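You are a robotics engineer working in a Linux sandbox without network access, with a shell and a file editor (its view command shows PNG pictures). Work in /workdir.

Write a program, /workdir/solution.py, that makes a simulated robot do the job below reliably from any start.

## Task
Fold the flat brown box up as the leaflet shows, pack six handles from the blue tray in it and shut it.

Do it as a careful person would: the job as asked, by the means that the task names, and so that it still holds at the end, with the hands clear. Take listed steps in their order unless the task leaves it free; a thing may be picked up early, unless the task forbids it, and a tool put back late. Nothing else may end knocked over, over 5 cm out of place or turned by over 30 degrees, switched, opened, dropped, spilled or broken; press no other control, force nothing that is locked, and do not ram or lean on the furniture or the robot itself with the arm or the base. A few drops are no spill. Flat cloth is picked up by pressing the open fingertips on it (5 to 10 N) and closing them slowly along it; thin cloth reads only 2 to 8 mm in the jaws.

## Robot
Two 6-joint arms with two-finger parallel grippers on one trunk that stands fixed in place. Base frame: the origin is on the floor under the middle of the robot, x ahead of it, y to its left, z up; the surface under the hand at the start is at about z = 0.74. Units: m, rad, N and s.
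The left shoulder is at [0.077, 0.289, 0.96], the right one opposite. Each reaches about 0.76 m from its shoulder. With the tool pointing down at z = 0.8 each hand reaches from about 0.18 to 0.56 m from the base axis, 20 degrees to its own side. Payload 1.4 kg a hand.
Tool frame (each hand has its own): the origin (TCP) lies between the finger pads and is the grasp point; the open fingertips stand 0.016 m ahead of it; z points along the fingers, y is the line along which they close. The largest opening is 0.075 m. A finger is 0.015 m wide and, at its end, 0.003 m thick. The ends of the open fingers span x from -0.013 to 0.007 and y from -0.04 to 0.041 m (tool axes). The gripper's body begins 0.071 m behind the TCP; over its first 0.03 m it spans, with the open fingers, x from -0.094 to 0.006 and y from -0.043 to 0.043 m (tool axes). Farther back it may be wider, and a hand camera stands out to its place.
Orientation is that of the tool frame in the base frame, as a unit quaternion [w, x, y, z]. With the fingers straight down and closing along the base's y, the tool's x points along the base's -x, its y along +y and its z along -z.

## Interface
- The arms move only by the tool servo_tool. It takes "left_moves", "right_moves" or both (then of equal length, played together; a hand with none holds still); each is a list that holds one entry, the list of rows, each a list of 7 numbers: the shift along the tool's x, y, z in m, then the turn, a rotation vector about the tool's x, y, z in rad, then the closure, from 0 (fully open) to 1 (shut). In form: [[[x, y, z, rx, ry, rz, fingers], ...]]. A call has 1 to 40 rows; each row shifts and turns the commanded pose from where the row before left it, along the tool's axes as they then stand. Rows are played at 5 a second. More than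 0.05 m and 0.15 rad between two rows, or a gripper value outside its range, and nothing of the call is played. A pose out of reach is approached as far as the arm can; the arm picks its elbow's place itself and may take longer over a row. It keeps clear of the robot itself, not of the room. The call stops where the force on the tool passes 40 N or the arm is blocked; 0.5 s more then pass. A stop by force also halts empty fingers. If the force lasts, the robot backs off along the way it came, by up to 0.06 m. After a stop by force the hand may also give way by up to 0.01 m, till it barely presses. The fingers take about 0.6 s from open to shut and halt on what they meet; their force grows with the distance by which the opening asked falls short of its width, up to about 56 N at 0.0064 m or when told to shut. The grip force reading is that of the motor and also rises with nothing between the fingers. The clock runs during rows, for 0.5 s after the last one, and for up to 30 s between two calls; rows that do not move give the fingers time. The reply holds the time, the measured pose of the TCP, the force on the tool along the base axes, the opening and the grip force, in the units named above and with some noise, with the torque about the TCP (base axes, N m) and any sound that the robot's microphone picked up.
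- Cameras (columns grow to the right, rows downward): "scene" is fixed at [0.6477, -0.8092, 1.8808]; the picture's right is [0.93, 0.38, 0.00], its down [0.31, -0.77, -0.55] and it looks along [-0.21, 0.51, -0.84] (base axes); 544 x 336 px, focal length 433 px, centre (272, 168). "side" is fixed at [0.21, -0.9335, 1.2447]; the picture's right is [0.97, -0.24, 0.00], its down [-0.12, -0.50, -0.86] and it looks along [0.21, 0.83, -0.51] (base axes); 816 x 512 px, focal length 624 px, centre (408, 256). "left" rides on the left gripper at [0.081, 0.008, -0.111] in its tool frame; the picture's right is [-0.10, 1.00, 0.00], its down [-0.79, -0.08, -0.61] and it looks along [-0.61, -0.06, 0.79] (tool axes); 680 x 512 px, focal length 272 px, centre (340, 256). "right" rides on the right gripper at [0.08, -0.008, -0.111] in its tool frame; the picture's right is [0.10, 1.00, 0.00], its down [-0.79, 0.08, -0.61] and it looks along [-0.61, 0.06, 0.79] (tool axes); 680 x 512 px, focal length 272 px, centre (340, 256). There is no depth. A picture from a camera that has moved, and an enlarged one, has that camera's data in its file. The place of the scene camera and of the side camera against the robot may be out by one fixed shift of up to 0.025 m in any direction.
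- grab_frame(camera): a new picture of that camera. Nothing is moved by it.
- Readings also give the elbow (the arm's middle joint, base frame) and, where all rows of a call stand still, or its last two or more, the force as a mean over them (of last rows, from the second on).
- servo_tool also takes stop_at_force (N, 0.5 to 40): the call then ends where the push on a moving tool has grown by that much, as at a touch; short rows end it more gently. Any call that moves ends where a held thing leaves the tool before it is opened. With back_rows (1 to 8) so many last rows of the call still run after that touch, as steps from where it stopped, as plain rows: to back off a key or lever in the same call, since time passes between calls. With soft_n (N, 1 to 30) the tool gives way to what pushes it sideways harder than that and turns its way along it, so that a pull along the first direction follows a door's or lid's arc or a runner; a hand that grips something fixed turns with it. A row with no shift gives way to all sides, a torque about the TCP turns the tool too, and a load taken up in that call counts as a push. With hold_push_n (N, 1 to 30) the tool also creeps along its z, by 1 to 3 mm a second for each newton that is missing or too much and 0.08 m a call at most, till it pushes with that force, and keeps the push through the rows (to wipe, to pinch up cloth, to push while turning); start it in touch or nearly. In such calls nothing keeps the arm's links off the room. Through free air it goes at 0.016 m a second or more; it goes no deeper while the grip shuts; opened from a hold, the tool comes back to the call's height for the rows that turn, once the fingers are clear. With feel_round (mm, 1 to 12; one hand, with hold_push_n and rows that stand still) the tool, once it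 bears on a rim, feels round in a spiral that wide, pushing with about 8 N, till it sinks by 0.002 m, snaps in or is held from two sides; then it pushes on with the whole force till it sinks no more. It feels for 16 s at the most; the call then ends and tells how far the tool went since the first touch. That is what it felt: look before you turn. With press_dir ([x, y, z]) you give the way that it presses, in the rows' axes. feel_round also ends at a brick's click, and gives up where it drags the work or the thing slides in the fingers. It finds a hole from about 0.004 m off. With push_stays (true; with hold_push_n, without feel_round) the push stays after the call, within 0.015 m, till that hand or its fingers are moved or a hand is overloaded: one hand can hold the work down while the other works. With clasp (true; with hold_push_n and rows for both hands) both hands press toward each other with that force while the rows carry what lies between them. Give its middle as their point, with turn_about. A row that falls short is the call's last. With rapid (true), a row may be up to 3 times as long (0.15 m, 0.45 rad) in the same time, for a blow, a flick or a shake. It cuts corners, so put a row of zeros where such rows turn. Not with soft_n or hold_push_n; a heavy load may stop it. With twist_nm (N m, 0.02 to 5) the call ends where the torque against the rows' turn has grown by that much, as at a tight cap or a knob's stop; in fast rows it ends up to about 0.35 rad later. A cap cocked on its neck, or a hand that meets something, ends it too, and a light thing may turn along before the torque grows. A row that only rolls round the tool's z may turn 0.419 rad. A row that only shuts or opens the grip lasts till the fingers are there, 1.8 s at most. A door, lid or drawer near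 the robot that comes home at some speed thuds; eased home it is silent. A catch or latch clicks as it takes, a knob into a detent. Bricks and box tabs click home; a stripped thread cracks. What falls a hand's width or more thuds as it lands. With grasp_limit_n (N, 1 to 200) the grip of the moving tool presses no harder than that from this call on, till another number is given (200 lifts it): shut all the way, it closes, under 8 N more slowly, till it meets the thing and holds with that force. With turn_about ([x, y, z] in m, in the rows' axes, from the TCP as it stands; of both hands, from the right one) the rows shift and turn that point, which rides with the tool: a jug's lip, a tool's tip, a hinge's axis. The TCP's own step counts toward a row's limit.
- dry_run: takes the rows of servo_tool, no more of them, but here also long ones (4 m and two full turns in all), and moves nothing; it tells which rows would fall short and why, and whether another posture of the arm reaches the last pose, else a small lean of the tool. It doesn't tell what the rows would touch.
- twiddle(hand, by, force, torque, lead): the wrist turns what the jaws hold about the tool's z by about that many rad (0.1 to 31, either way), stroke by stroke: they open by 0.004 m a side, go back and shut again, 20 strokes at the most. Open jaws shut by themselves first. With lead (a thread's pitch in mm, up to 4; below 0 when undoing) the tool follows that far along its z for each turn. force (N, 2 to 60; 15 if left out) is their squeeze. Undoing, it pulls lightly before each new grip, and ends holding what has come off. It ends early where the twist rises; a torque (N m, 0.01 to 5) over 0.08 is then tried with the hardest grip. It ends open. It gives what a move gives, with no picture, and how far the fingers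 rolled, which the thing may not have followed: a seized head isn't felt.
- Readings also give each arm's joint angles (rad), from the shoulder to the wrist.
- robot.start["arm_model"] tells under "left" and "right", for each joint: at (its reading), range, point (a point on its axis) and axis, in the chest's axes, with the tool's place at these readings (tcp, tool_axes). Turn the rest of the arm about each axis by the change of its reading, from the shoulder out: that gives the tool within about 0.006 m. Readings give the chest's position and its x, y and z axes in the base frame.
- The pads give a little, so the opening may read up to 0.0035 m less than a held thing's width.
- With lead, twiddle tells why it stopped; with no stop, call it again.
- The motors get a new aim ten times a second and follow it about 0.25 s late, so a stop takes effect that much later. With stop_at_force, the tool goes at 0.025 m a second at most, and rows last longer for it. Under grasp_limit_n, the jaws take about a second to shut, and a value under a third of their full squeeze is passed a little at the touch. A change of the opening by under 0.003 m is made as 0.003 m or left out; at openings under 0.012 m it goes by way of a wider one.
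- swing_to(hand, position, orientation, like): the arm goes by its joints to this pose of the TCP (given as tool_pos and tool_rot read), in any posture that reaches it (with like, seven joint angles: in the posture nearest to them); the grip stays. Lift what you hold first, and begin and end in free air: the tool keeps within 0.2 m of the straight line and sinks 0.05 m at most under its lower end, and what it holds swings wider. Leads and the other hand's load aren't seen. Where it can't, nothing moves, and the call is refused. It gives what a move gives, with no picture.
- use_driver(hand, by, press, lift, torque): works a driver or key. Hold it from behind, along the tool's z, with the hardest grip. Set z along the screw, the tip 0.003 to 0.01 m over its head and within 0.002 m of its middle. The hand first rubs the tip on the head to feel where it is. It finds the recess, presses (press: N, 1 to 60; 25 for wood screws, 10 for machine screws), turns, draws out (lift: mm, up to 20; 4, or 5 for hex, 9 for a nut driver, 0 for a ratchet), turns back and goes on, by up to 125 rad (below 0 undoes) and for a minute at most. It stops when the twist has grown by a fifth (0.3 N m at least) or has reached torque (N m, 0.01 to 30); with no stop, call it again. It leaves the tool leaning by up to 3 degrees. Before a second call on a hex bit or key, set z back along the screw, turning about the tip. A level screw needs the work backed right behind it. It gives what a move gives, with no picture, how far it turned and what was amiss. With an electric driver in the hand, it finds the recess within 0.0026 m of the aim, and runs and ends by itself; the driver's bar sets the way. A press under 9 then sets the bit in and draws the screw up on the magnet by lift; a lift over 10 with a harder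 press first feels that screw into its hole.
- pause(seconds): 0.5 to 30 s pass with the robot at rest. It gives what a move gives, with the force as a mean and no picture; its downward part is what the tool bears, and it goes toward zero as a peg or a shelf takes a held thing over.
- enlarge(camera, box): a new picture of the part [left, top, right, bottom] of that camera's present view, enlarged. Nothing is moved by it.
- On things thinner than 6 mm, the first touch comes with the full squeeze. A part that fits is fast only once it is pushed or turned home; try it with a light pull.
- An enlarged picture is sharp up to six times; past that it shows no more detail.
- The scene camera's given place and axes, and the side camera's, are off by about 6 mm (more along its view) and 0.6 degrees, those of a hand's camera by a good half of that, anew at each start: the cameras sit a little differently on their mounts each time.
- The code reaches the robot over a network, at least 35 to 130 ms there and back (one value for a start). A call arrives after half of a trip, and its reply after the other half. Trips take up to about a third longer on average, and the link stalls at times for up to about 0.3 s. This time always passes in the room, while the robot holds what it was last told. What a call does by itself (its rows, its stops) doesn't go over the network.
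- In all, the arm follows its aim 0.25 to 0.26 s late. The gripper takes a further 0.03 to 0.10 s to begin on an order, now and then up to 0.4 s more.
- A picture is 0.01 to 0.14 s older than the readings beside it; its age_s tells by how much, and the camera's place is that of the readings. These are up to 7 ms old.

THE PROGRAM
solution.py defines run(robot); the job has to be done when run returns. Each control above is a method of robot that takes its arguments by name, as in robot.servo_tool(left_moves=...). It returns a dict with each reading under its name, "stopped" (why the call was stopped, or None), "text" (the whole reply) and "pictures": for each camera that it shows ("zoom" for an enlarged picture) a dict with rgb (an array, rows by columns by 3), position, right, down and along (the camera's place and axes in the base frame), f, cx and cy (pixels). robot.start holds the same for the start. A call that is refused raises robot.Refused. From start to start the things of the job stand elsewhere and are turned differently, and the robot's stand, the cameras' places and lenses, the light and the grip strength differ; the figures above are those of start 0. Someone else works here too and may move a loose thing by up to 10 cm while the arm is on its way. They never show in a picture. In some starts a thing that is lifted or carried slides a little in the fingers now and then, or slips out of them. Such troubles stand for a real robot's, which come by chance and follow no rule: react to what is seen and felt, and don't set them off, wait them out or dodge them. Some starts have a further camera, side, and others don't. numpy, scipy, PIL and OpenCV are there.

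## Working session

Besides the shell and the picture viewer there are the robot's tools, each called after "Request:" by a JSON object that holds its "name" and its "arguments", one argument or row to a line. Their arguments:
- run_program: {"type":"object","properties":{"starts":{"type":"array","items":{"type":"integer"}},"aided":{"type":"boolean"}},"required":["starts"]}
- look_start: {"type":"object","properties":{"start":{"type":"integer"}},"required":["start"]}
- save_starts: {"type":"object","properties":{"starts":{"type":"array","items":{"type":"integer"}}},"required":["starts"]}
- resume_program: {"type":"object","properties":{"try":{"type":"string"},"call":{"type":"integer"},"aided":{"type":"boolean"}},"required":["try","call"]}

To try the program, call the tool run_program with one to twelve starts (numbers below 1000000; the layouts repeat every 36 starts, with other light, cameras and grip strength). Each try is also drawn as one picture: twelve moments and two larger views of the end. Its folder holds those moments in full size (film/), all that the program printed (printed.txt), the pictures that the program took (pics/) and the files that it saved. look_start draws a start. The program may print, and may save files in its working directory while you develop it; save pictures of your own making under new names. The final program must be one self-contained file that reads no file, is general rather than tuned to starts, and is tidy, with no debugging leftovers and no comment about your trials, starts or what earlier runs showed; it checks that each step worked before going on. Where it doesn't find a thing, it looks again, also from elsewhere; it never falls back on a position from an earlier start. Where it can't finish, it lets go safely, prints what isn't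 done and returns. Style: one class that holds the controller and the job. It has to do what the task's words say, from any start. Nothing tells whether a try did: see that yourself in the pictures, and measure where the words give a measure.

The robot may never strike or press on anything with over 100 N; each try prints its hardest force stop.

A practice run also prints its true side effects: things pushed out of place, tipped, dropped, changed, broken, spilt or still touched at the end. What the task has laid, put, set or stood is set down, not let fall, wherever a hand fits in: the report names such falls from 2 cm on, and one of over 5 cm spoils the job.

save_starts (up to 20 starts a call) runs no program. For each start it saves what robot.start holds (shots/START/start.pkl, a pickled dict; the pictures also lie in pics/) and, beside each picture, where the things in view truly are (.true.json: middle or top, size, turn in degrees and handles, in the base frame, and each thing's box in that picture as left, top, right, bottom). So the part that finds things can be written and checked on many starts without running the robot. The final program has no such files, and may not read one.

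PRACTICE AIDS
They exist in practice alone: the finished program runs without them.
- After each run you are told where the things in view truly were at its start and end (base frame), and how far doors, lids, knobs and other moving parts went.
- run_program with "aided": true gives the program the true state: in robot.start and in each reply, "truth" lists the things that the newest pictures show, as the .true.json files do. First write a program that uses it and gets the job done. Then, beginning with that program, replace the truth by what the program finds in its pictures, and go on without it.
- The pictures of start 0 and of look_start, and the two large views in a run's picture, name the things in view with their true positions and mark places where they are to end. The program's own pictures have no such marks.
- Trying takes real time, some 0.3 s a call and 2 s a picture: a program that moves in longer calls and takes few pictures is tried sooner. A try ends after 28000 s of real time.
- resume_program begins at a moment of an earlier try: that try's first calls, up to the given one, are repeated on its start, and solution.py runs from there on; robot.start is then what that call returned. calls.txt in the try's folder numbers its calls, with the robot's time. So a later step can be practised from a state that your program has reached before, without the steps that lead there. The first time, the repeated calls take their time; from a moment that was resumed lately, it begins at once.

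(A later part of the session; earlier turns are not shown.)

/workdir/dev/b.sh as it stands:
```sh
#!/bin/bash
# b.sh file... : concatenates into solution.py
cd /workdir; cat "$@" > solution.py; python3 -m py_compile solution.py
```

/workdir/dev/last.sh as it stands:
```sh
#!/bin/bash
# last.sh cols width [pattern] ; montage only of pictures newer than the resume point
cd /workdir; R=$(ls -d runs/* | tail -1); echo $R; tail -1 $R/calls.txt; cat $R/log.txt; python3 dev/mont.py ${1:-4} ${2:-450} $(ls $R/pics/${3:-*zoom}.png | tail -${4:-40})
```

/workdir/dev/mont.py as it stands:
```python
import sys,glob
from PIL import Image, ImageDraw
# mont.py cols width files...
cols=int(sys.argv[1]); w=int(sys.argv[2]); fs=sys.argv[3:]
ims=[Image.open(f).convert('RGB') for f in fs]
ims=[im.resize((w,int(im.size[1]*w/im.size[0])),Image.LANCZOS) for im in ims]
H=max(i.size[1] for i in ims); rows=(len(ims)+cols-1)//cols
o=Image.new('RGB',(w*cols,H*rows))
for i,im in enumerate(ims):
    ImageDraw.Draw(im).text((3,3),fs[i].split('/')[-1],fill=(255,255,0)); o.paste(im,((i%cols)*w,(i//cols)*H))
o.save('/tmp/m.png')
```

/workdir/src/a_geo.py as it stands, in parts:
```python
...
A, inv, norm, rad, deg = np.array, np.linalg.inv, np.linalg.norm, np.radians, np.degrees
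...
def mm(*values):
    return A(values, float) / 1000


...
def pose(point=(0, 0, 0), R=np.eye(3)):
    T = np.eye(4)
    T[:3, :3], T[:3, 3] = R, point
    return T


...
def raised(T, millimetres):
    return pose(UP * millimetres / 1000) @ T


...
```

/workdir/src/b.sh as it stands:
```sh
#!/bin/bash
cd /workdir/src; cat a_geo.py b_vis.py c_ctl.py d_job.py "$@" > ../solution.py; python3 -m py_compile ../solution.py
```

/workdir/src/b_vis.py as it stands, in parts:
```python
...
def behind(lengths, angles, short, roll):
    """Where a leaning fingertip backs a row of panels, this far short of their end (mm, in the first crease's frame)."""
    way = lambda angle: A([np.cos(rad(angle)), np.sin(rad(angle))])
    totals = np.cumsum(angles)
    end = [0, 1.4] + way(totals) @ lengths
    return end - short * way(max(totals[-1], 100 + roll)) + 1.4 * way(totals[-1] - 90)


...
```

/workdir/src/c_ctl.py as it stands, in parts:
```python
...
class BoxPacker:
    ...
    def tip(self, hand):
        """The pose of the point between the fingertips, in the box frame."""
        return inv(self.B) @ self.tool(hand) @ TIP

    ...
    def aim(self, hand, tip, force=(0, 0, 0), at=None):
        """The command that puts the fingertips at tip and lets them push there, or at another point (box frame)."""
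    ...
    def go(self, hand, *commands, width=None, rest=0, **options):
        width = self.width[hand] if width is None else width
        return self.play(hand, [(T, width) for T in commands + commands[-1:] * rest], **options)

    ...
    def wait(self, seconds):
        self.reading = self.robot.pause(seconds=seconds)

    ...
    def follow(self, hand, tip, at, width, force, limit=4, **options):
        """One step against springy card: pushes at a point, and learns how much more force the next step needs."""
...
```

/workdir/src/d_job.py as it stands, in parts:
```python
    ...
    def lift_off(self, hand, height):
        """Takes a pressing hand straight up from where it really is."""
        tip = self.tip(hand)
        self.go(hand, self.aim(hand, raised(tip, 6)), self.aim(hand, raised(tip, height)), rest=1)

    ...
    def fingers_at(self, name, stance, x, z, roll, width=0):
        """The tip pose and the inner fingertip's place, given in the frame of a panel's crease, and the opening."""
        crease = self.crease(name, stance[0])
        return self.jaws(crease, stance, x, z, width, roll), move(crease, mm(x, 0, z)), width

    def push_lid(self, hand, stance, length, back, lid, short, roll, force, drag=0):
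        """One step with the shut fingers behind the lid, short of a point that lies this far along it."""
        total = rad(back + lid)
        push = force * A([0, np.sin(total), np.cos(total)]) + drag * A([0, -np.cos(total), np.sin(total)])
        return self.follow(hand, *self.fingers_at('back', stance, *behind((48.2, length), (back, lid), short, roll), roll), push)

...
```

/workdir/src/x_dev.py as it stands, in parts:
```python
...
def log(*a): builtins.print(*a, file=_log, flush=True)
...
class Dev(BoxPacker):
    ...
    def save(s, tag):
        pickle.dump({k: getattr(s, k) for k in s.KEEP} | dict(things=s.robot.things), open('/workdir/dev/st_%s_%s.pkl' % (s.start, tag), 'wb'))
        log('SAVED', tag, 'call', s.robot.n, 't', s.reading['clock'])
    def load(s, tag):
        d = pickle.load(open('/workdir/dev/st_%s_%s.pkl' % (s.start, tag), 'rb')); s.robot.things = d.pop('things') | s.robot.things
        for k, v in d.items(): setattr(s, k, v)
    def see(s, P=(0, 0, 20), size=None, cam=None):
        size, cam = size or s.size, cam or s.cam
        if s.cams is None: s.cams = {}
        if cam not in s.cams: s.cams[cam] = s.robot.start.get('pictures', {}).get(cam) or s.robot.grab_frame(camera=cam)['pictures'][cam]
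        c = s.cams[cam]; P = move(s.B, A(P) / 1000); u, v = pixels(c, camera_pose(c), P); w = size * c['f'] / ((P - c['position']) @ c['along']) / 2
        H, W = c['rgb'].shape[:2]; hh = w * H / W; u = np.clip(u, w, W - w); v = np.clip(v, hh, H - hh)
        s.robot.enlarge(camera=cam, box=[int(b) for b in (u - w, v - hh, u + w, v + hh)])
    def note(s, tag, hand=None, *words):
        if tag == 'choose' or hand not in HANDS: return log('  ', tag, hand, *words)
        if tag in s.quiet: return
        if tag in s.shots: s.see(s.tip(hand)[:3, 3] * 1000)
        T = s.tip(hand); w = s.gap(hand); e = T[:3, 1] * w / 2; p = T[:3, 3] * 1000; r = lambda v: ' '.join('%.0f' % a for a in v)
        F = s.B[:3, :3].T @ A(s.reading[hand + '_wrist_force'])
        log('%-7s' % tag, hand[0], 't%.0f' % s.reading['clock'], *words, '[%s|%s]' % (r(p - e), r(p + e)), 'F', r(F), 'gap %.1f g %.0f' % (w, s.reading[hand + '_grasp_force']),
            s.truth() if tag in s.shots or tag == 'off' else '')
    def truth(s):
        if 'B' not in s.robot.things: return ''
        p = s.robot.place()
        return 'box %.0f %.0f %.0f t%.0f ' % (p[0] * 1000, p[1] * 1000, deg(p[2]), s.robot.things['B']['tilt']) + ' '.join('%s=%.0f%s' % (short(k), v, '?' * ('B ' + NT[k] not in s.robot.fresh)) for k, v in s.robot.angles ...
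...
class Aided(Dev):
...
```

View /tmp/m.png

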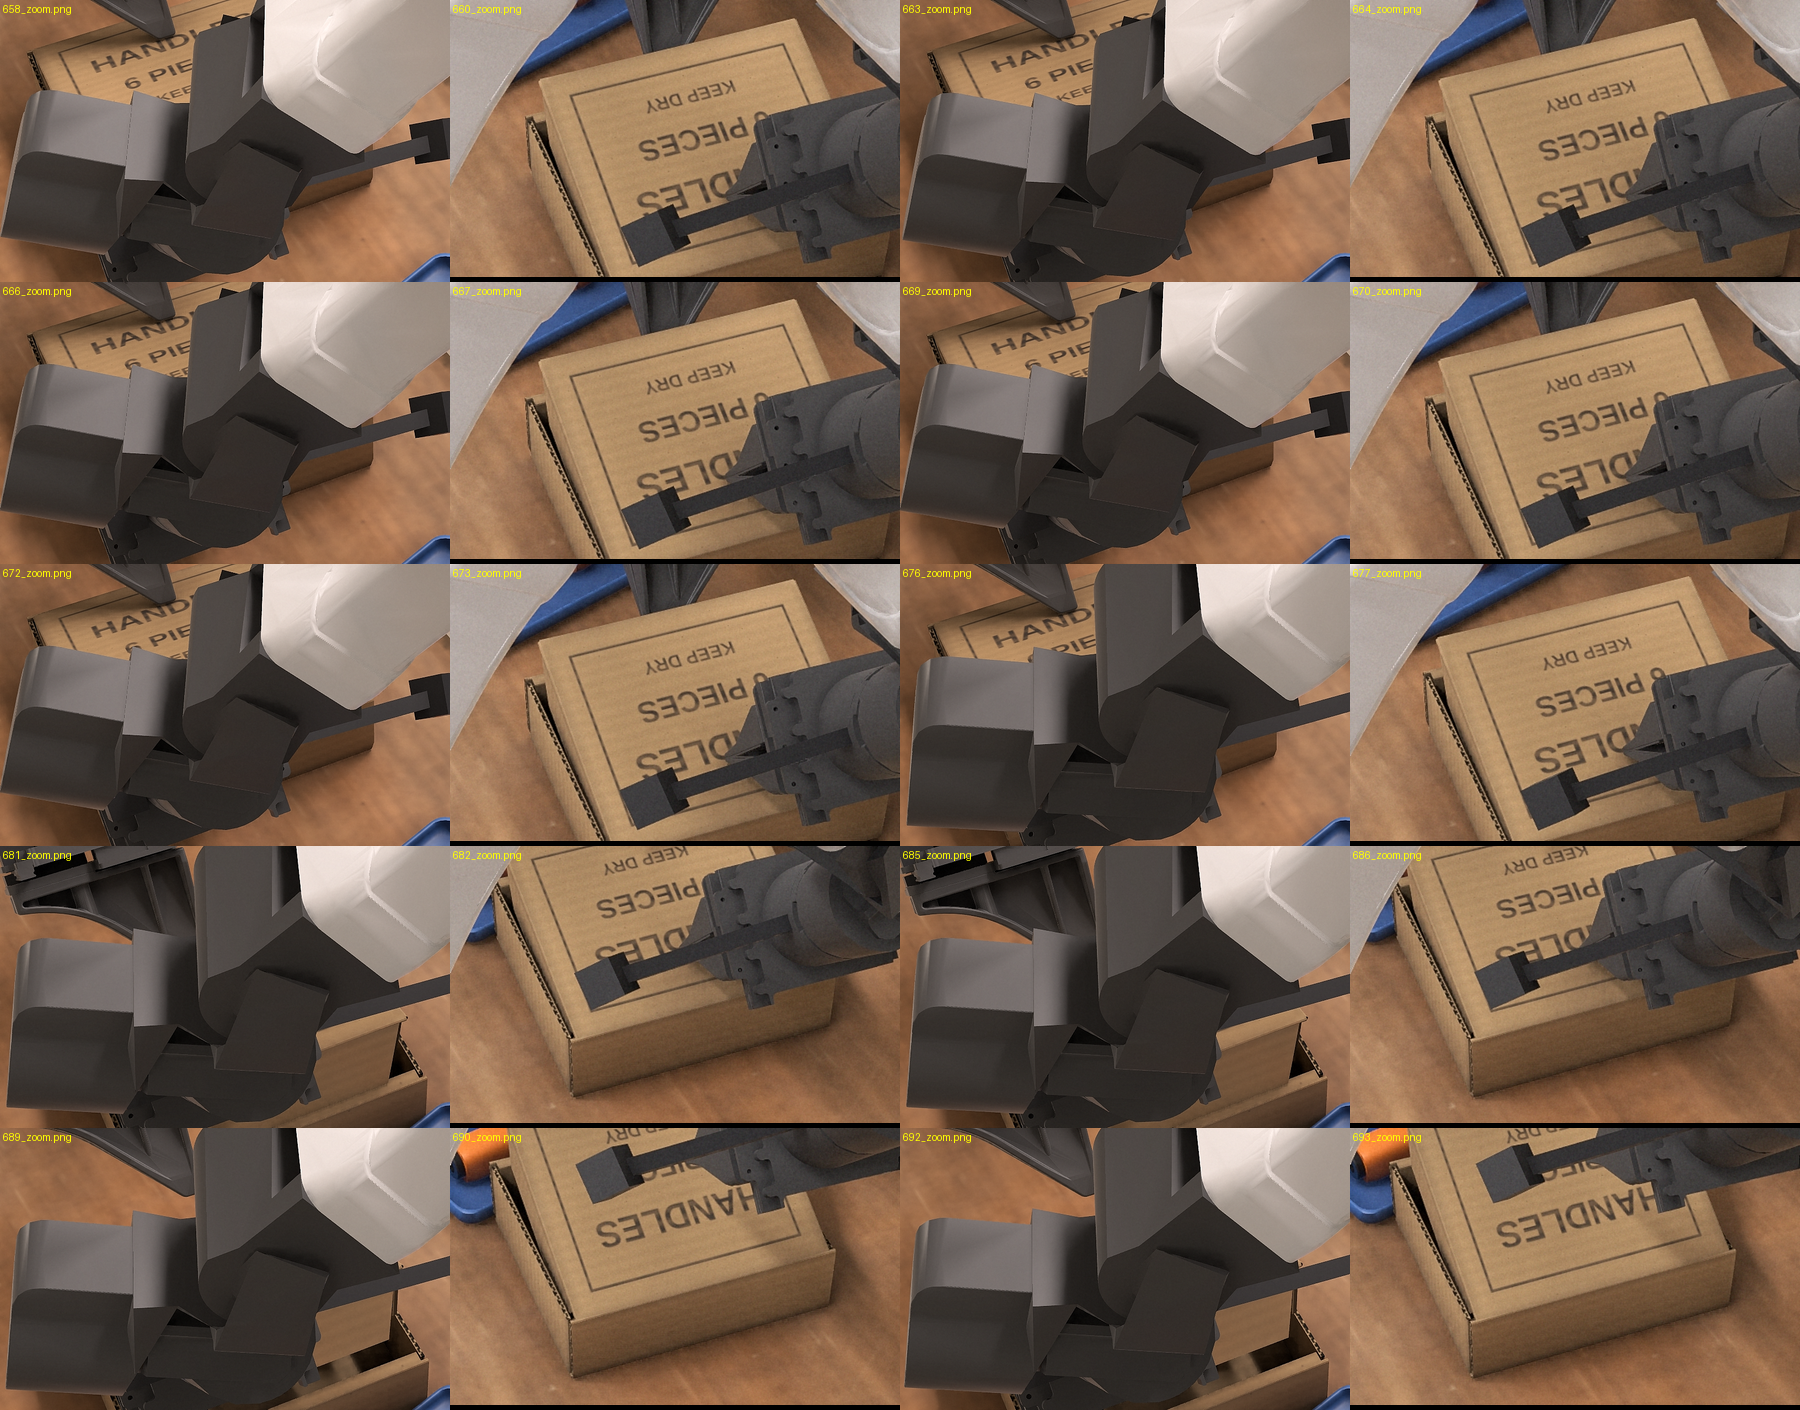

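```bash
cd /workdir; cat > src/e4.py <<'E'
@guard
def run(robot):
    d = Aided(robot); d.load('ajar'); d.robot.n=586
    d.cam='scene'; d.mute=('front','rim','inner','far side','near side','far front ear','near front ear')
    d.shots=('st',)
    stance = (0,-1,0)
    def show(*a):
        d.see((0,30,50),0.28,'scene'); log(*a,d.truth())
    ls=(0,1,0)
    rim=lambda x,z: d.fingers_at('front',ls,x,z,-42)
    ex={'left':np.zeros(3),'right':A([0,0.,0])}
    def push(b,l,N,T=0,roll=-42,r=45):
        d.extra=ex['right']; d.push_lid('right',stance,r,b,l,0,roll,N,T); ex['right']=d.extra
    def nudge(x,z,F):
        d.extra=ex['left']; d.follow('left',*rim(x,z),A([0,-F,0])); ex['left']=d.extra
    push(90,66,3,0.3); push(90,66,3,0.3)
    d.go('left',d.aim('left',rim(-3,60)[0]),rest=1); d.note('x','left'); show('unpress')
    for x,F in ((-10,1),(-15,1.5),(-15,1.5)): nudge(x,66,F); show('nudge')
    for l in (73,79): push(90,l,3.5,0.3); show(l)
    d.go('left',d.aim('left',rim(15,70)[0]),d.aim('left',rim(40,110)[0]),rest=1)
    for l in (85,90,90): push(90,l,4,0); show(l)
    d.save('closing')
    d.lift_off('right',30); d.wait(2); show('free')
    T=lambda z: d.fingers_at('back',stance,-120,z,-30)[0]
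    d.go('right',d.aim('right',T(100)),*[d.aim('right',T(z)) for z in (80,70,62,56,51,47)],*[d.aim('right',T(51),[0,0,-f]) for f in (5,9,12,12)])
    show('pressed'); d.wait(10)
    d.lift_off('right',60); d.wait(2); show('free'); d.wait(20); show('later')
E
src/b.sh x_dev.py e4.py
```

```text
(no output)
```

Request:
{"name": "resume_program", "arguments": {
  "try": "053_start5",
  "call": 586,
  "aided": true
}}

```text
start 5: the program ran to its end; ended at 1054 s after 33 calls; force stops 0; side effects: flat box lid is still touched; picture: runs/055_start5/film.png
truly, at the start (base frame, m): flat brown box middle [0.43, -0.17, 0.741], turned 180.0 degrees; handle middle [0.514, 0.126, 0.757], turned -80.0 degrees; flat brown box inside top [0.43, -0.172, 0.743], turned 180.0 degrees; handle middle [0.333, 0.162, 0.757], turned -74.0 degrees; handle middle [0.499, 0.197, 0.757], turned -70.0 degrees; handle middle [0.416, 0.179, 0.757], turned -81.0 degrees; handle middle [0.431, 0.109, 0.757], turned -73.0 degrees; handle middle [0.348, 0.091, 0.757], turned -84.0 degrees; flat brown box right front ear middle [0.32, -0.067, 0.741], turned to -0.0 degrees (shut 90.0, open 0.0); flat brown box right side middle [0.319, -0.17, 0.741], turned to 0.0 degrees (shut 90.0, open 0.0); flat brown box front wall middle [0.43, -0.069, 0.741], turned to -0.0 degrees (shut 90.0, open 0.0); flat brown box wall top middle [0.43, -0.042, 0.741], turned to -0.0 degrees (shut 90.0, open 0.0); flat brown box inner wall middle [0.43, -0.015, 0.741], turned to 0.0 degrees (shut 90.0, open 0.0); flat brown box right back ear middle [0.319, -0.27, 0.741], turned to 0.0 degrees (shut 90.0, open 0.0); flat brown box back wall middle [0.43, -0.271, 0.741], turned to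 -0.0 degrees (shut 90.0, open 0.0); flat brown box left front ear middle [0.541, -0.068, 0.741], turned to -0.0 degrees (shut 90.0, open 0.0)
truly, at the end (base frame, m): flat brown box middle [0.415, -0.019, 0.741], turned -177.0 degrees; handle middle [0.512, 0.13, 0.757], turned -83.0 degrees; flat brown box inside top [0.416, -0.02, 0.743], turned -177.0 degrees; handle middle [0.333, 0.172, 0.757], turned -76.0 degrees; handle middle [0.501, 0.201, 0.757], turned -73.0 degrees; handle middle [0.417, 0.187, 0.757], turned -84.0 degrees; handle middle [0.429, 0.116, 0.757], turned -75.0 degrees; handle middle [0.345, 0.101, 0.757], turned -86.0 degrees; flat brown box lid flap middle [0.417, -0.042, 0.913], turned to 78.8 degrees (shut 90.0, open 0.0); flat brown box lid middle [0.42, -0.089, 0.851], turned to 47.9 degrees (shut 90.0, open 0.0); flat brown box wall top middle [0.411, 0.055, 0.79], turned to 86.7 degrees (shut 90.0, open 0.0); flat brown box right lid wing middle [0.337, -0.075, 0.847], turned to 92.0 degrees (shut 90.0, open 0.0); flat brown box inner wall middle [0.411, 0.051, 0.766], turned to 92.4 degrees (shut 90.0, open 0.0); flat brown box front wall middle [0.411, 0.058, 0.766], turned to 89.4 degrees (shut 90.0, open 0.0); flat brown box left lid wing middle [0.5, -0.066, 0.847], turned to 91.7 degrees (shut 90.0, open 0.0); flat brown box right front ear middle [0.354, 0.051, 0.766], turned to 89.6 degrees (shut 90.0, open 0.0)
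truly, parts that move: flat brown box right front ear turns from 90 (shut) to 0 (open) degrees: -0 at the start, -0 to 89.6 on the way, 89.6 at the end; flat brown box right side turns from 90 (shut) to 0 (open) degrees: 0 at the start, 0 to 90.1 on the way, 90 at the end; flat brown box front wall turns from 90 (shut) to 0 (open) degrees: -0 at the start, -0 to 89.4 on the way, 89.4 at the end; flat brown box wall top turns from 90 (shut) to 0 (open) degrees: -0 at the start, -0 to 86.7 on the way, 86.7 at the end; flat brown box inner wall turns from 90 (shut) to 0 (open) degrees: 0 at the start, 0 to 92.5 on the way, 92.4 at the end; flat brown box right back ear turns from 90 (shut) to 0 (open) degrees: 0 at the start, 0 to 92.9 on the way, 88.7 at the end; flat brown box back wall turns from 90 (shut) to 0 (open) degrees: -0 at the start, -0 to 90.6 on the way, 74.6 at the end; flat brown box left front ear turns from 90 (shut) to 0 (open) degrees: -0 at the start, -0 to -0 on the way, -0 at the end
```

```bash
cd /workdir; bash dev/last.sh 5 360 '*zoom' 13
```

```text
runs/055_start5
619 1053.7 s enlarge
follow  r t998 [-0.2  1.3 -1.7] [-1.  2.  4.] [1 -38 65|1 -38 65] F 1 -1 1 gap 0.0 g 0 
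follow  r t999 [-0.3  1.6 -1.5] [-1.  2.  2.] [1 -38 67|1 -38 67] F -1 -1 1 gap 0.0 g 0 
x       l t1000 [-4 74 54|-4 74 54] F 3 1 -1 gap 0.0 g 38 
unpress box 397 -122 -8 t0 back=90 lid=66 flap=89 fbe=91? nbe=91 fw=92 nw=94
follow  l t1002 [ 0.1 -0.8  0.5] [ 3. -0.  3.] [-3 67 63|-3 67 63] F 5 -0 -1 gap 0.0 g 38 
nudge box 397 -121 -8 t0 back=90 lid=66 flap=92 fbe=91? nbe=91 fw=92 nw=94
follow  l t1003 [ 0.3 -1.2  0.6] [ 3. -0.  2.] [-3 62 64|-3 62 64] F 0 0 -1 gap 0.0 g 38 
nudge box 397 -120 -8 t0 back=90 lid=64 flap=100 fbe=91? nbe=91 fw=92 nw=94
follow  l t1004 [ 0.5 -1.2  0.8] [ 3. -0.  2.] [-3 62 64|-3 62 64] F -0 1 -0 gap 0.0 g 39 
nudge box 397 -120 -8 t0 back=90 lid=64 flap=100 fbe=91? nbe=91 fw=92 nw=94
follow  r t1005 [-0.1  2.6 -3.7] [-1.  2. -4.] [1 -36 68|1 -36 68] F -1 -2 4 gap 0.0 g 0 
73 box 397 -119 -8 t0 back=90 lid=64 flap=101 fbe=91? nbe=91 fw=92 nw=94
follow  r t1006 [ 0.   3.4 -6. ] [-1.  0. -8.] [1 -33 67|1 -33 67] F -0 -3 6 gap 0.0 g 0 
79 box 398 -116 -7 t0 back=91 lid=64 flap=106 fbe=91? nbe=91 fw=92 nw=94
follow  r t1008 [ 0.   2.7 -7.2] [-1. -1. -6.] [1 -31 61|1 -31 61] F -1 -3 10 gap 0.0 g 0 
85 box 398 -116 -7 t0 back=91 lid=73 flap=86 fbe=91? nbe=91 fw=92 nw=94
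follow  r t1010 [ 0.1  2.1 -7.4] [-2. -1. -9.] [2 -30 60|2 -30 60] F -0 -3 11 gap 0.0 g 0 
90 box 398 -115 -7 t0 back=91 lid=73 flap=86 fbe=91? nbe=91 fw=92 nw=94
follow  r t1011 [ 0.1  2.  -7.5] [-2. -1. -9.] [2 -30 60|2 -30 60] F -0 -4 11 gap 0.0 g 0 
90 box 398 -115 -7 t0 back=91 lid=73 flap=85 fbe=91? nbe=91 fw=92 nw=94
SAVED closing call 608 t 1010.8
free box 402 -54 -6 t0 back=56 lid=43 flap=85 fbe=91? nbe=91? fw=92 nw=94
pressed box 411 -23 1 t0 back=73 lid=59 flap=76 fbe=91? nbe=93 fw=92? nw=93
free box 415 -19 3 t0 back=65? lid=48 flap=79 fbe=91? nbe=89? fw=92 nw=92
later box 415 -19 3 t0 back=65? lid=48 flap=79 fbe=91? nbe=89? fw=92 nw=92
```

View /tmp/m.png

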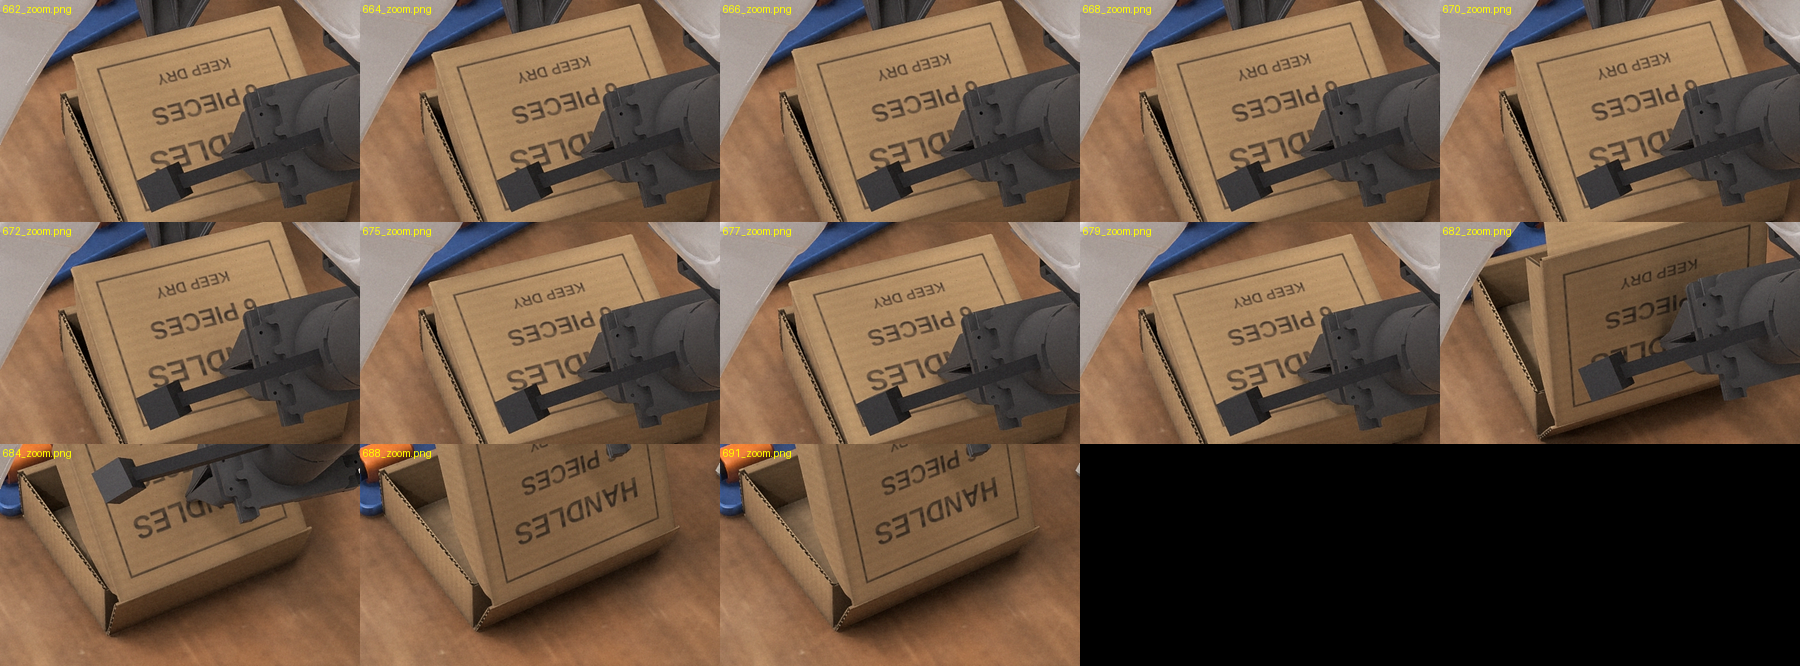

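```bash
cd /workdir; cat > src/e4.py <<'E'
@guard
def run(robot):
    d = Aided(robot); d.load('ajar'); d.robot.n=586
    d.cam='scene'; d.mute=('front','rim','inner','far side','near side','far front ear','near front ear')
    d.shots=('st',)
    stance = (0,-1,0)
    def show(*a):
        d.see((0,0,50),0.3,'scene'); log(*a,d.truth())
    ex={'left':np.zeros(3),'right':A([0,0.,0])}
    def push(b,l,fy,fz,roll=-42,r=45):
        d.follow('right',*d.fingers_at('back',stance,*behind((48.2,r),(b,l),0,roll),roll),A([0,fy,-fz]))
    d.extra=np.zeros(3)
    for b,l,fy,fz in ((90,64,1.6,2),(83,68,0.5,2.5),(77,74,0,3),(77,80,0,3.4),(77,86,-0.3,3.8),(79,88,0,4),(84,88,0.3,4),(90,90,1,4),(90,90,1,5)):
        push(b,l,fy,fz); show(b,l)
    d.save('closing')
E
src/b.sh x_dev.py e4.py
```

```text
(no output)
```

Request:
{"name": "resume_program", "arguments": {
  "try": "053_start5",
  "call": 586,
  "aided": true
}}

```text
start 5: the program ran to its end; ended at 1008 s after 19 calls; force stops 0; side effects: flat box roll is still touched; flat box lid is still touched; picture: runs/056_start5/film.png
truly, at the start (base frame, m): flat brown box middle [0.43, -0.17, 0.741], turned 180.0 degrees; handle middle [0.514, 0.126, 0.757], turned -80.0 degrees; flat brown box inside top [0.43, -0.172, 0.743], turned 180.0 degrees; handle middle [0.333, 0.162, 0.757], turned -74.0 degrees; handle middle [0.499, 0.197, 0.757], turned -70.0 degrees; handle middle [0.416, 0.179, 0.757], turned -81.0 degrees; handle middle [0.431, 0.109, 0.757], turned -73.0 degrees; handle middle [0.348, 0.091, 0.757], turned -84.0 degrees; flat brown box right front ear middle [0.32, -0.067, 0.741], turned to -0.0 degrees (shut 90.0, open 0.0); flat brown box right side middle [0.319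, -0.17, 0.741], turned to 0.0 degrees (shut 90.0, open 0.0); flat brown box front wall middle [0.43, -0.069, 0.741], turned to -0.0 degrees (shut 90.0, open 0.0); flat brown box wall top middle [0.43, -0.042, 0.741], turned to -0.0 degrees (shut 90.0, open 0.0); flat brown box inner wall middle [0.43, -0.015, 0.741], turned to 0.0 degrees (shut 90.0, open 0.0); flat brown box right back ear middle [0.319, -0.27, 0.741], turned to 0.0 degrees (shut 90.0, open 0.0); flat brown box back wall middle [0.43, -0.271, 0.741], turned to -0.0 degrees (shut 90.0, open 0.0); flat brown box left front ear middle [0.541, -0.068, 0.741], turned to -0.0 degrees (shut 90.0, open 0.0)
truly, at the end (base frame, m): flat brown box middle [0.397, -0.122, 0.741], turned 172.0 degrees; handle middle [0.514, 0.126, 0.757], turned -80.0 degrees; handle middle [0.333, 0.162, 0.757], turned -74.0 degrees; handle middle [0.499, 0.197, 0.757], turned -70.0 degrees; handle middle [0.416, 0.179, 0.757], turned -81.0 degrees; handle middle [0.431, 0.109, 0.757], turned -73.0 degrees; handle middle [0.348, 0.091, 0.757], turned -84.0 degrees; flat brown box wall top middle [0.407, -0.049, 0.79], turned to 86.7 degrees (shut 90.0, open 0.0); flat brown box lid flap middle [0.406, -0.057, 0.811], turned to 93.3 degrees (shut 90.0, open 0.0); flat brown box front wall middle [0.407, -0.046, 0.766], turned to 89.4 degrees (shut 90.0, open 0.0); flat brown box inner wall middle [0.406, -0.053, 0.766], turned to 92.4 degrees (shut 90.0, open 0.0); flat brown box lid middle [0.396, -0.129, 0.81], turned to 72.6 degrees (shut 90.0, open 0.0); flat brown box back wall middle [0.387, -0.198, 0.766], turned to 90.9 degrees (shut 90.0, open 0.0); flat brown box right back ear middle [0.329, -0.183, 0.765], turned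 to 98.5 degrees (shut 90.0, open 0.0); flat brown box left lid wing middle [0.478, -0.132, 0.793], turned to 92.4 degrees (shut 90.0, open 0.0); flat brown box right lid wing middle [0.317, -0.111, 0.793], turned to 93.9 degrees (shut 90.0, open 0.0)
truly, parts that move: flat brown box right front ear turns from 90 (shut) to 0 (open) degrees: -0 at the start, -0 to -0 on the way, -0 at the end; flat brown box right side turns from 90 (shut) to 0 (open) degrees: 0 at the start, 0 to 0 on the way, 0 at the end; flat brown box front wall turns from 90 (shut) to 0 (open) degrees: -0 at the start, -0 to 89.4 on the way, 89.4 at the end; flat brown box wall top turns from 90 (shut) to 0 (open) degrees: -0 at the start, -0 to 86.7 on the way, 86.7 at the end; flat brown box inner wall turns from 90 (shut) to 0 (open) degrees: 0 at the start, 0 to 92.5 on the way, 92.4 at the end; flat brown box right back ear turns from 90 (shut) to 0 (open) degrees: 0 at the start, 0 to 98.5 on the way, 98.5 at the end; flat brown box back wall turns from 90 (shut) to 0 (open) degrees: -0 at the start, -0 to 90.9 on the way, 90.9 at the end; flat brown box left front ear turns from 90 (shut) to 0 (open) degrees: -0 at the start, -0 to -0 on the way, -0 at the end
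```

```bash
cd /workdir; bash dev/last.sh 5 360 '*zoom' 9
```

```text
runs/056_start5
605 1007.5 s enlarge
follow  r t998 [-0.2  1.6 -1.5] [-1.  2.  3.] [1 -38 68|1 -38 68] F 4 -1 0 gap 0.0 g 0 
90 64 box 397 -122 -8 t0 back=91 lid=66 flap=89 fbe=91? nbe=91 fw=92 nw=94
follow  r t999 [-0.3  0.4 -1.6] [-2.  1.  2.] [2 -45 70|2 -45 70] F 1 -0 0 gap 0.0 g 0 
83 68 box 397 -122 -8 t0 back=88 lid=63 flap=89 fbe=91? nbe=91 fw=92 nw=94
follow  r t1000 [-0.4  0.  -2.1] [-1.  1.  1.] [1 -50 70|1 -50 70] F -1 0 1 gap 0.0 g 0 
77 74 box 397 -122 -8 t0 back=85 lid=62 flap=89 fbe=91? nbe=91 fw=92 nw=94
follow  r t1002 [-0.3  0.8 -3.5] [-0.  2. -2.] [0 -48 69|0 -48 69] F 0 -0 3 gap 0.0 g 0 
77 80 box 397 -122 -8 t0 back=85 lid=64 flap=89 fbe=91? nbe=91 fw=92 nw=94
follow  r t1003 [-0.2  0.7 -4.2] [-1.  1. -1.] [1 -45 64|1 -45 64] F -1 -0 4 gap 0.0 g 0 
77 86 box 397 -122 -8 t0 back=86 lid=72 flap=89 fbe=91? nbe=91 fw=92 nw=94
follow  r t1004 [-0.2  1.1 -4.6] [-0.  1. -1.] [0 -43 61|0 -43 61] F 1 -0 4 gap 0.0 g 0 
79 88 box 397 -122 -8 t0 back=88 lid=76 flap=90 fbe=91? nbe=91 fw=92 nw=94
follow  r t1005 [ 0.   2.7 -6. ] [-0.  3. -4.] [0 -40 61|0 -40 61] F 0 -3 6 gap 0.0 g 0 
84 88 box 397 -122 -8 t0 back=91 lid=73 flap=93 fbe=91? nbe=91 fw=92 nw=94
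follow  r t1006 [ 0.2  3.9 -6.8] [ -0.   7. -10.] [0 -39 61|0 -39 61] F -3 -9 12 gap 0.0 g 0 
90 90 box 397 -122 -8 t0 back=91 lid=73 flap=93 fbe=91? nbe=96 fw=92 nw=94
follow  r t1007 [ 0.3  3.8 -7.8] [-0.  8. -9.] [0 -39 60|0 -39 60] F -2 -10 13 gap 0.0 g 0 
90 90 box 397 -122 -8 t0 back=91 lid=73 flap=93 fbe=91? nbe=98 fw=92 nw=94
SAVED closing call 605 t 1007.4
```

View /tmp/m.png

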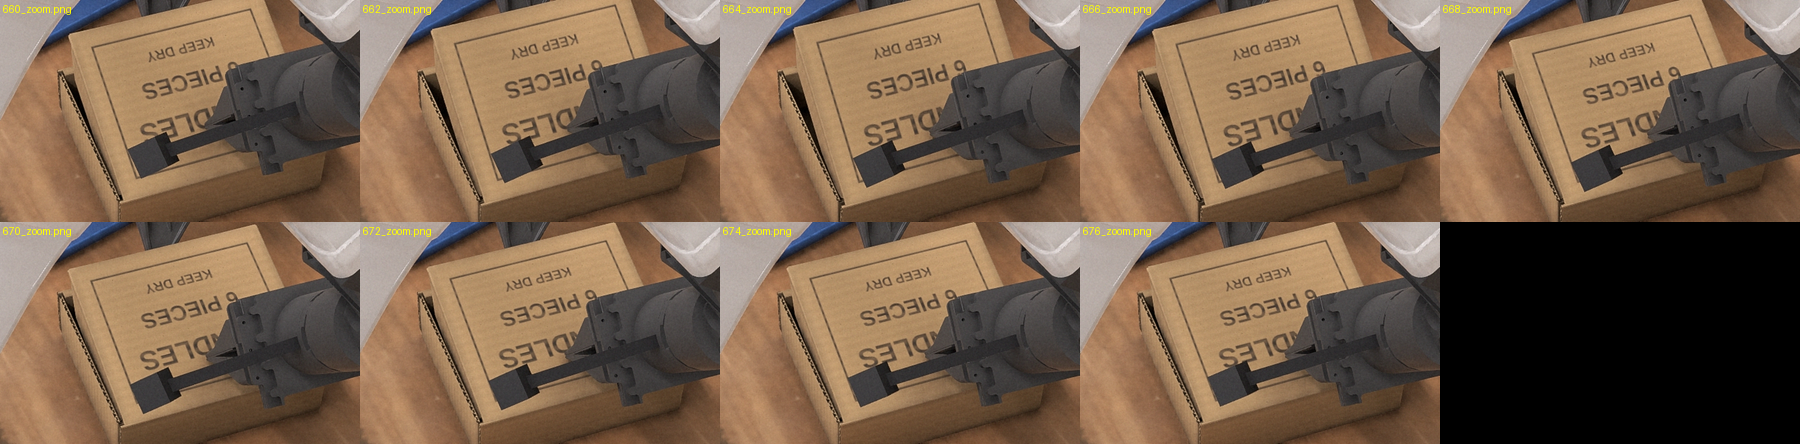

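```bash
cd /workdir; cat > src/e4.py <<'E'
@guard
def run(robot):
    d = Aided(robot); d.load('ajar'); d.robot.n=586
    d.cam='scene'; d.mute=('front','rim','inner','far side','near side','far front ear','near front ear')
    d.shots=('st',)
    stance = (0,-1,0)
    def show(*a):
        d.see((0,0,50),0.3,'scene'); log(*a,d.truth())
    ls=(0,1,0)
    rim=lambda x,z: d.fingers_at('front',ls,x,z,-42)
    ex={'left':np.zeros(3),'right':A([0,0.,0])}
    def push(b,l,fy,fz,roll=-42,r=43):
        d.extra=ex['right']
        d.follow('right',*d.fingers_at('back',stance,*behind((48.2,r),(b,l),0,roll),roll),A([0,fy,-fz]),2); ex['right']=d.extra
    def nudge(x,z,F,fz=0):
        d.extra=ex['left']; d.follow('left',*rim(x,z),A([0,-F,-fz]),2); ex['left']=d.extra
    push(90,66,1.6,2.2)
    d.go('left',d.aim('left',rim(0,60)[0]),d.aim('left',rim(0,82)[0]),rest=1); d.note('x','left'); show('unpress')
    for x,F in ((-12,.5),(-19,1.2)): nudge(x,82,F); show('nudge')
    push(88,76,1,3.5)
    for x,z in ((-17,73),(-14,64),(-12,57)): nudge(x,z,1.3,.3); show('down')
    push(88,84,0.7,4.3); show()
    d.go('left',d.aim('left',rim(15,70)[0]),d.aim('left',rim(40,110)[0]),rest=1); show()
    for l in (90,90): push(90,l,0.5,5); show(l)
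    d.save('closing')
    T=lambda z: d.fingers_at('front',ls,-25,z,-30)[0]
    d.go('left',d.aim('left',T(100)),*[d.aim('left',T(z)) for z in (80,70,62,56,51,47)],*[d.aim('left',T(51),[0,0,-f]) for f in (5,9,12,12)])
    show('pressed'); d.note('x','left')
    d.go('right',d.aim('right',raised(d.tip('right'),8)),d.aim('right',pose(mm(0,-100,60))@d.tip('right')))
    d.wait(10); show('held'); d.save('pressed')
    for z in (54,60,70,85,110): d.go('left',d.aim('left',T(z)),rest=2); show(z)
    d.wait(20); show('later')
E
src/b.sh x_dev.py e4.py
```

```text
(no output)
```

Request:
{"name": "resume_program", "arguments": {
  "try": "053_start5",
  "call": 586,
  "aided": true
}}

```text
start 5: the program ran to its end; ended at 1054 s after 40 calls; force stops 0; side effects: flat box flap is still touched; picture: runs/057_start5/film.png
truly, at the start (base frame, m): flat brown box middle [0.43, -0.17, 0.741], turned 180.0 degrees; handle middle [0.514, 0.126, 0.757], turned -80.0 degrees; flat brown box inside top [0.43, -0.172, 0.743], turned 180.0 degrees; handle middle [0.333, 0.162, 0.757], turned -74.0 degrees; handle middle [0.499, 0.197, 0.757], turned -70.0 degrees; handle middle [0.416, 0.179, 0.757], turned -81.0 degrees; handle middle [0.431, 0.109, 0.757], turned -73.0 degrees; handle middle [0.348, 0.091, 0.757], turned -84.0 degrees; flat brown box right front ear middle [0.32, -0.067, 0.741], turned to -0.0 degrees (shut 90.0, open 0.0); flat brown box right side middle [0.319, -0.17, 0.741], turned to 0.0 degrees (shut 90.0, open 0.0); flat brown box front wall middle [0.43, -0.069, 0.741], turned to -0.0 degrees (shut 90.0, open 0.0); flat brown box wall top middle [0.43, -0.042, 0.741], turned to -0.0 degrees (shut 90.0, open 0.0); flat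 brown box inner wall middle [0.43, -0.015, 0.741], turned to 0.0 degrees (shut 90.0, open 0.0); flat brown box right back ear middle [0.319, -0.27, 0.741], turned to 0.0 degrees (shut 90.0, open 0.0); flat brown box back wall middle [0.43, -0.271, 0.741], turned to -0.0 degrees (shut 90.0, open 0.0); flat brown box left front ear middle [0.541, -0.068, 0.741], turned to -0.0 degrees (shut 90.0, open 0.0)
truly, at the end (base frame, m): flat brown box middle [0.397, -0.122, 0.741], turned 173.0 degrees; handle middle [0.514, 0.126, 0.757], turned -80.0 degrees; handle middle [0.333, 0.162, 0.757], turned -74.0 degrees; handle middle [0.499, 0.197, 0.757], turned -70.0 degrees; handle middle [0.416, 0.179, 0.757], turned -81.0 degrees; handle middle [0.431, 0.109, 0.757], turned -73.0 degrees; handle middle [0.348, 0.091, 0.757], turned -84.0 degrees; flat brown box lid flap middle [0.404, -0.065, 0.829], turned to 90.1 degrees (shut 90.0, open 0.0); flat brown box wall top middle [0.406, -0.049, 0.79], turned to 86.7 degrees (shut 90.0, open 0.0); flat brown box lid middle [0.395, -0.137, 0.818], turned to 71.5 degrees (shut 90.0, open 0.0); flat brown box inner wall middle [0.405, -0.053, 0.766], turned to 92.4 degrees (shut 90.0, open 0.0); flat brown box front wall middle [0.406, -0.045, 0.766], turned to 89.4 degrees (shut 90.0, open 0.0); flat brown box back wall middle [0.387, -0.2, 0.766], turned to 84.6 degrees (shut 90.0, open 0.0); flat brown box right lid wing middle [0.316, -0.117, 0.803], turned to 93.8 degrees (shut 90.0, open 0.0); flat brown box left lid wing middle [0.477, -0.137, 0.803], turned to 92.4 degrees (shut 90.0, open 0.0); flat brown box right back ear middle [0.328, -0.187, 0.765], turned to 89.2 degrees (shut 90.0, open 0.0)
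truly, parts that move: flat brown box right front ear turns from 90 (shut) to 0 (open) degrees: -0 at the start, -0 to -0 on the way, -0 at the end; flat brown box right side turns from 90 (shut) to 0 (open) degrees: 0 at the start, 0 to 90.1 on the way, 90 at the end; flat brown box front wall turns from 90 (shut) to 0 (open) degrees: -0 at the start, -0 to 89.4 on the way, 89.4 at the end; flat brown box wall top turns from 90 (shut) to 0 (open) degrees: -0 at the start, -0 to 86.7 on the way, 86.7 at the end; flat brown box inner wall turns from 90 (shut) to 0 (open) degrees: 0 at the start, 0 to 92.5 on the way, 92.4 at the end; flat brown box right back ear turns from 90 (shut) to 0 (open) degrees: 0 at the start, 0 to 91 on the way, 89.2 at the end; flat brown box back wall turns from 90 (shut) to 0 (open) degrees: -0 at the start, -0 to 90.6 on the way, 84.6 at the end; flat brown box left front ear turns from 90 (shut) to 0 (open) degrees: -0 at the start, -0 to -0 on the way, -0 at the end
```

```bash
cd /workdir; bash dev/last.sh 6 300 '*zoom' 18
```

```text
runs/057_start5
626 1054.4 s enlarge
follow  r t998 [-0.2  1.1 -1.2] [-2.  1.  4.] [2 -38 65|2 -38 65] F 0 -0 1 gap 0.0 g 0 
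x       l t1000 [-6 77 76|-6 77 76] F -6 1 0 gap 0.0 g 38 
unpress box 397 -121 -7 t0 back=90 lid=66 flap=90 fbe=91? nbe=91 fw=92 nw=94
follow  l t1001 [ 0.3 -0.7 -0.1] [ 3. -1.  1.] [-3 65 81|-3 65 81] F 3 0 -0 gap 0.0 g 38 
nudge box 397 -121 -7 t0 back=90 lid=66 flap=96 fbe=91? nbe=91 fw=92 nw=94
follow  l t1002 [ 0.3 -1.9 -0.4] [-0. -2. -1.] [0 59 83|0 59 83] F -1 2 0 gap 0.0 g 39 
nudge box 397 -121 -7 t0 back=90 lid=66 flap=108 fbe=91? nbe=91 fw=92 nw=94
follow  r t1003 [-0.2  1.1 -3.4] [-1.  1. -2.] [1 -38 65|1 -38 65] F -1 -3 4 gap 0.0 g 0 
follow  l t1004 [ 0.3 -1.8 -0.8] [-0.  0. -1.] [0 59 74|0 59 74] F 1 1 1 gap 0.0 g 39 
down box 397 -121 -7 t0 back=90 lid=70 flap=110 fbe=91? nbe=91 fw=92 nw=94
follow  l t1005 [ 0.2 -1.2 -0.5] [ 1.  3. -0.] [-1 60 64|-1 60 64] F -0 1 0 gap 0.0 g 39 
down box 397 -122 -7 t0 back=89 lid=71 flap=108 fbe=91? nbe=91 fw=92 nw=94
follow  l t1006 [ 0.3 -0.8 -0.3] [ 2.  2. -0.] [-2 62 57|-2 62 57] F -2 -0 0 gap 0.0 g 38 
down box 397 -122 -7 t0 back=89 lid=71 flap=106 fbe=91? nbe=91 fw=92 nw=94
follow  r t1008 [-0.2  1.4 -5. ] [-1.  1. -2.] [1 -37 59|1 -37 59] F -1 -1 5 gap 0.0 g 0 
box 397 -122 -7 t0 back=89 lid=78 flap=107 fbe=91? nbe=91 fw=92? nw=94
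box 397 -122 -7 t0 back=89 lid=79 flap=96 fbe=91? nbe=91 fw=92 nw=94
follow  r t1010 [-0.3  1.2 -5.4] [-1.  1.  1.] [1 -35 50|1 -35 50] F -1 -1 4 gap 0.0 g 0 
90 box 397 -122 -7 t0 back=90 lid=92 flap=96? fbe=91? nbe=91 fw=92? nw=94
follow  r t1011 [-0.3  1.1 -5. ] [-1.  1.  1.] [1 -34 50|1 -34 50] F 1 -1 6 gap 0.0 g 0 
90 box 397 -122 -7 t0 back=90 lid=92 flap=96? fbe=91? nbe=91 fw=92? nw=94
SAVED closing call 609 t 1011.2
pressed box 397 -122 -7 t0 back=90 lid=92 flap=91 fbe=91? nbe=91 fw=92? nw=94
x       l t1014 [-3 55 42|-3 55 42] F 1 -1 10 gap 0.0 g 38 
held box 397 -122 -7 t0 back=90? lid=92 flap=91 fbe=91? nbe=91? fw=92 nw=94
SAVED pressed call 614 t 1026.6
54 box 397 -122 -7 t0 back=87? lid=92 flap=90 fbe=91? nbe=91? fw=92 nw=94
60 box 397 -122 -7 t0 back=87? lid=90 flap=90 fbe=91? nbe=91? fw=92 nw=94
70 box 397 -122 -7 t0 back=87 lid=88 flap=90 fbe=91? nbe=91? fw=92 nw=94
85 box 397 -122 -7 t0 back=86 lid=82 flap=92 fbe=91? nbe=91? fw=92 nw=94
110 box 397 -122 -7 t0 back=85 lid=72 flap=90 fbe=91? nbe=89 fw=92 nw=94
later box 397 -122 -7 t0 back=85 lid=72 flap=90 fbe=91? nbe=89 fw=92 nw=94
```

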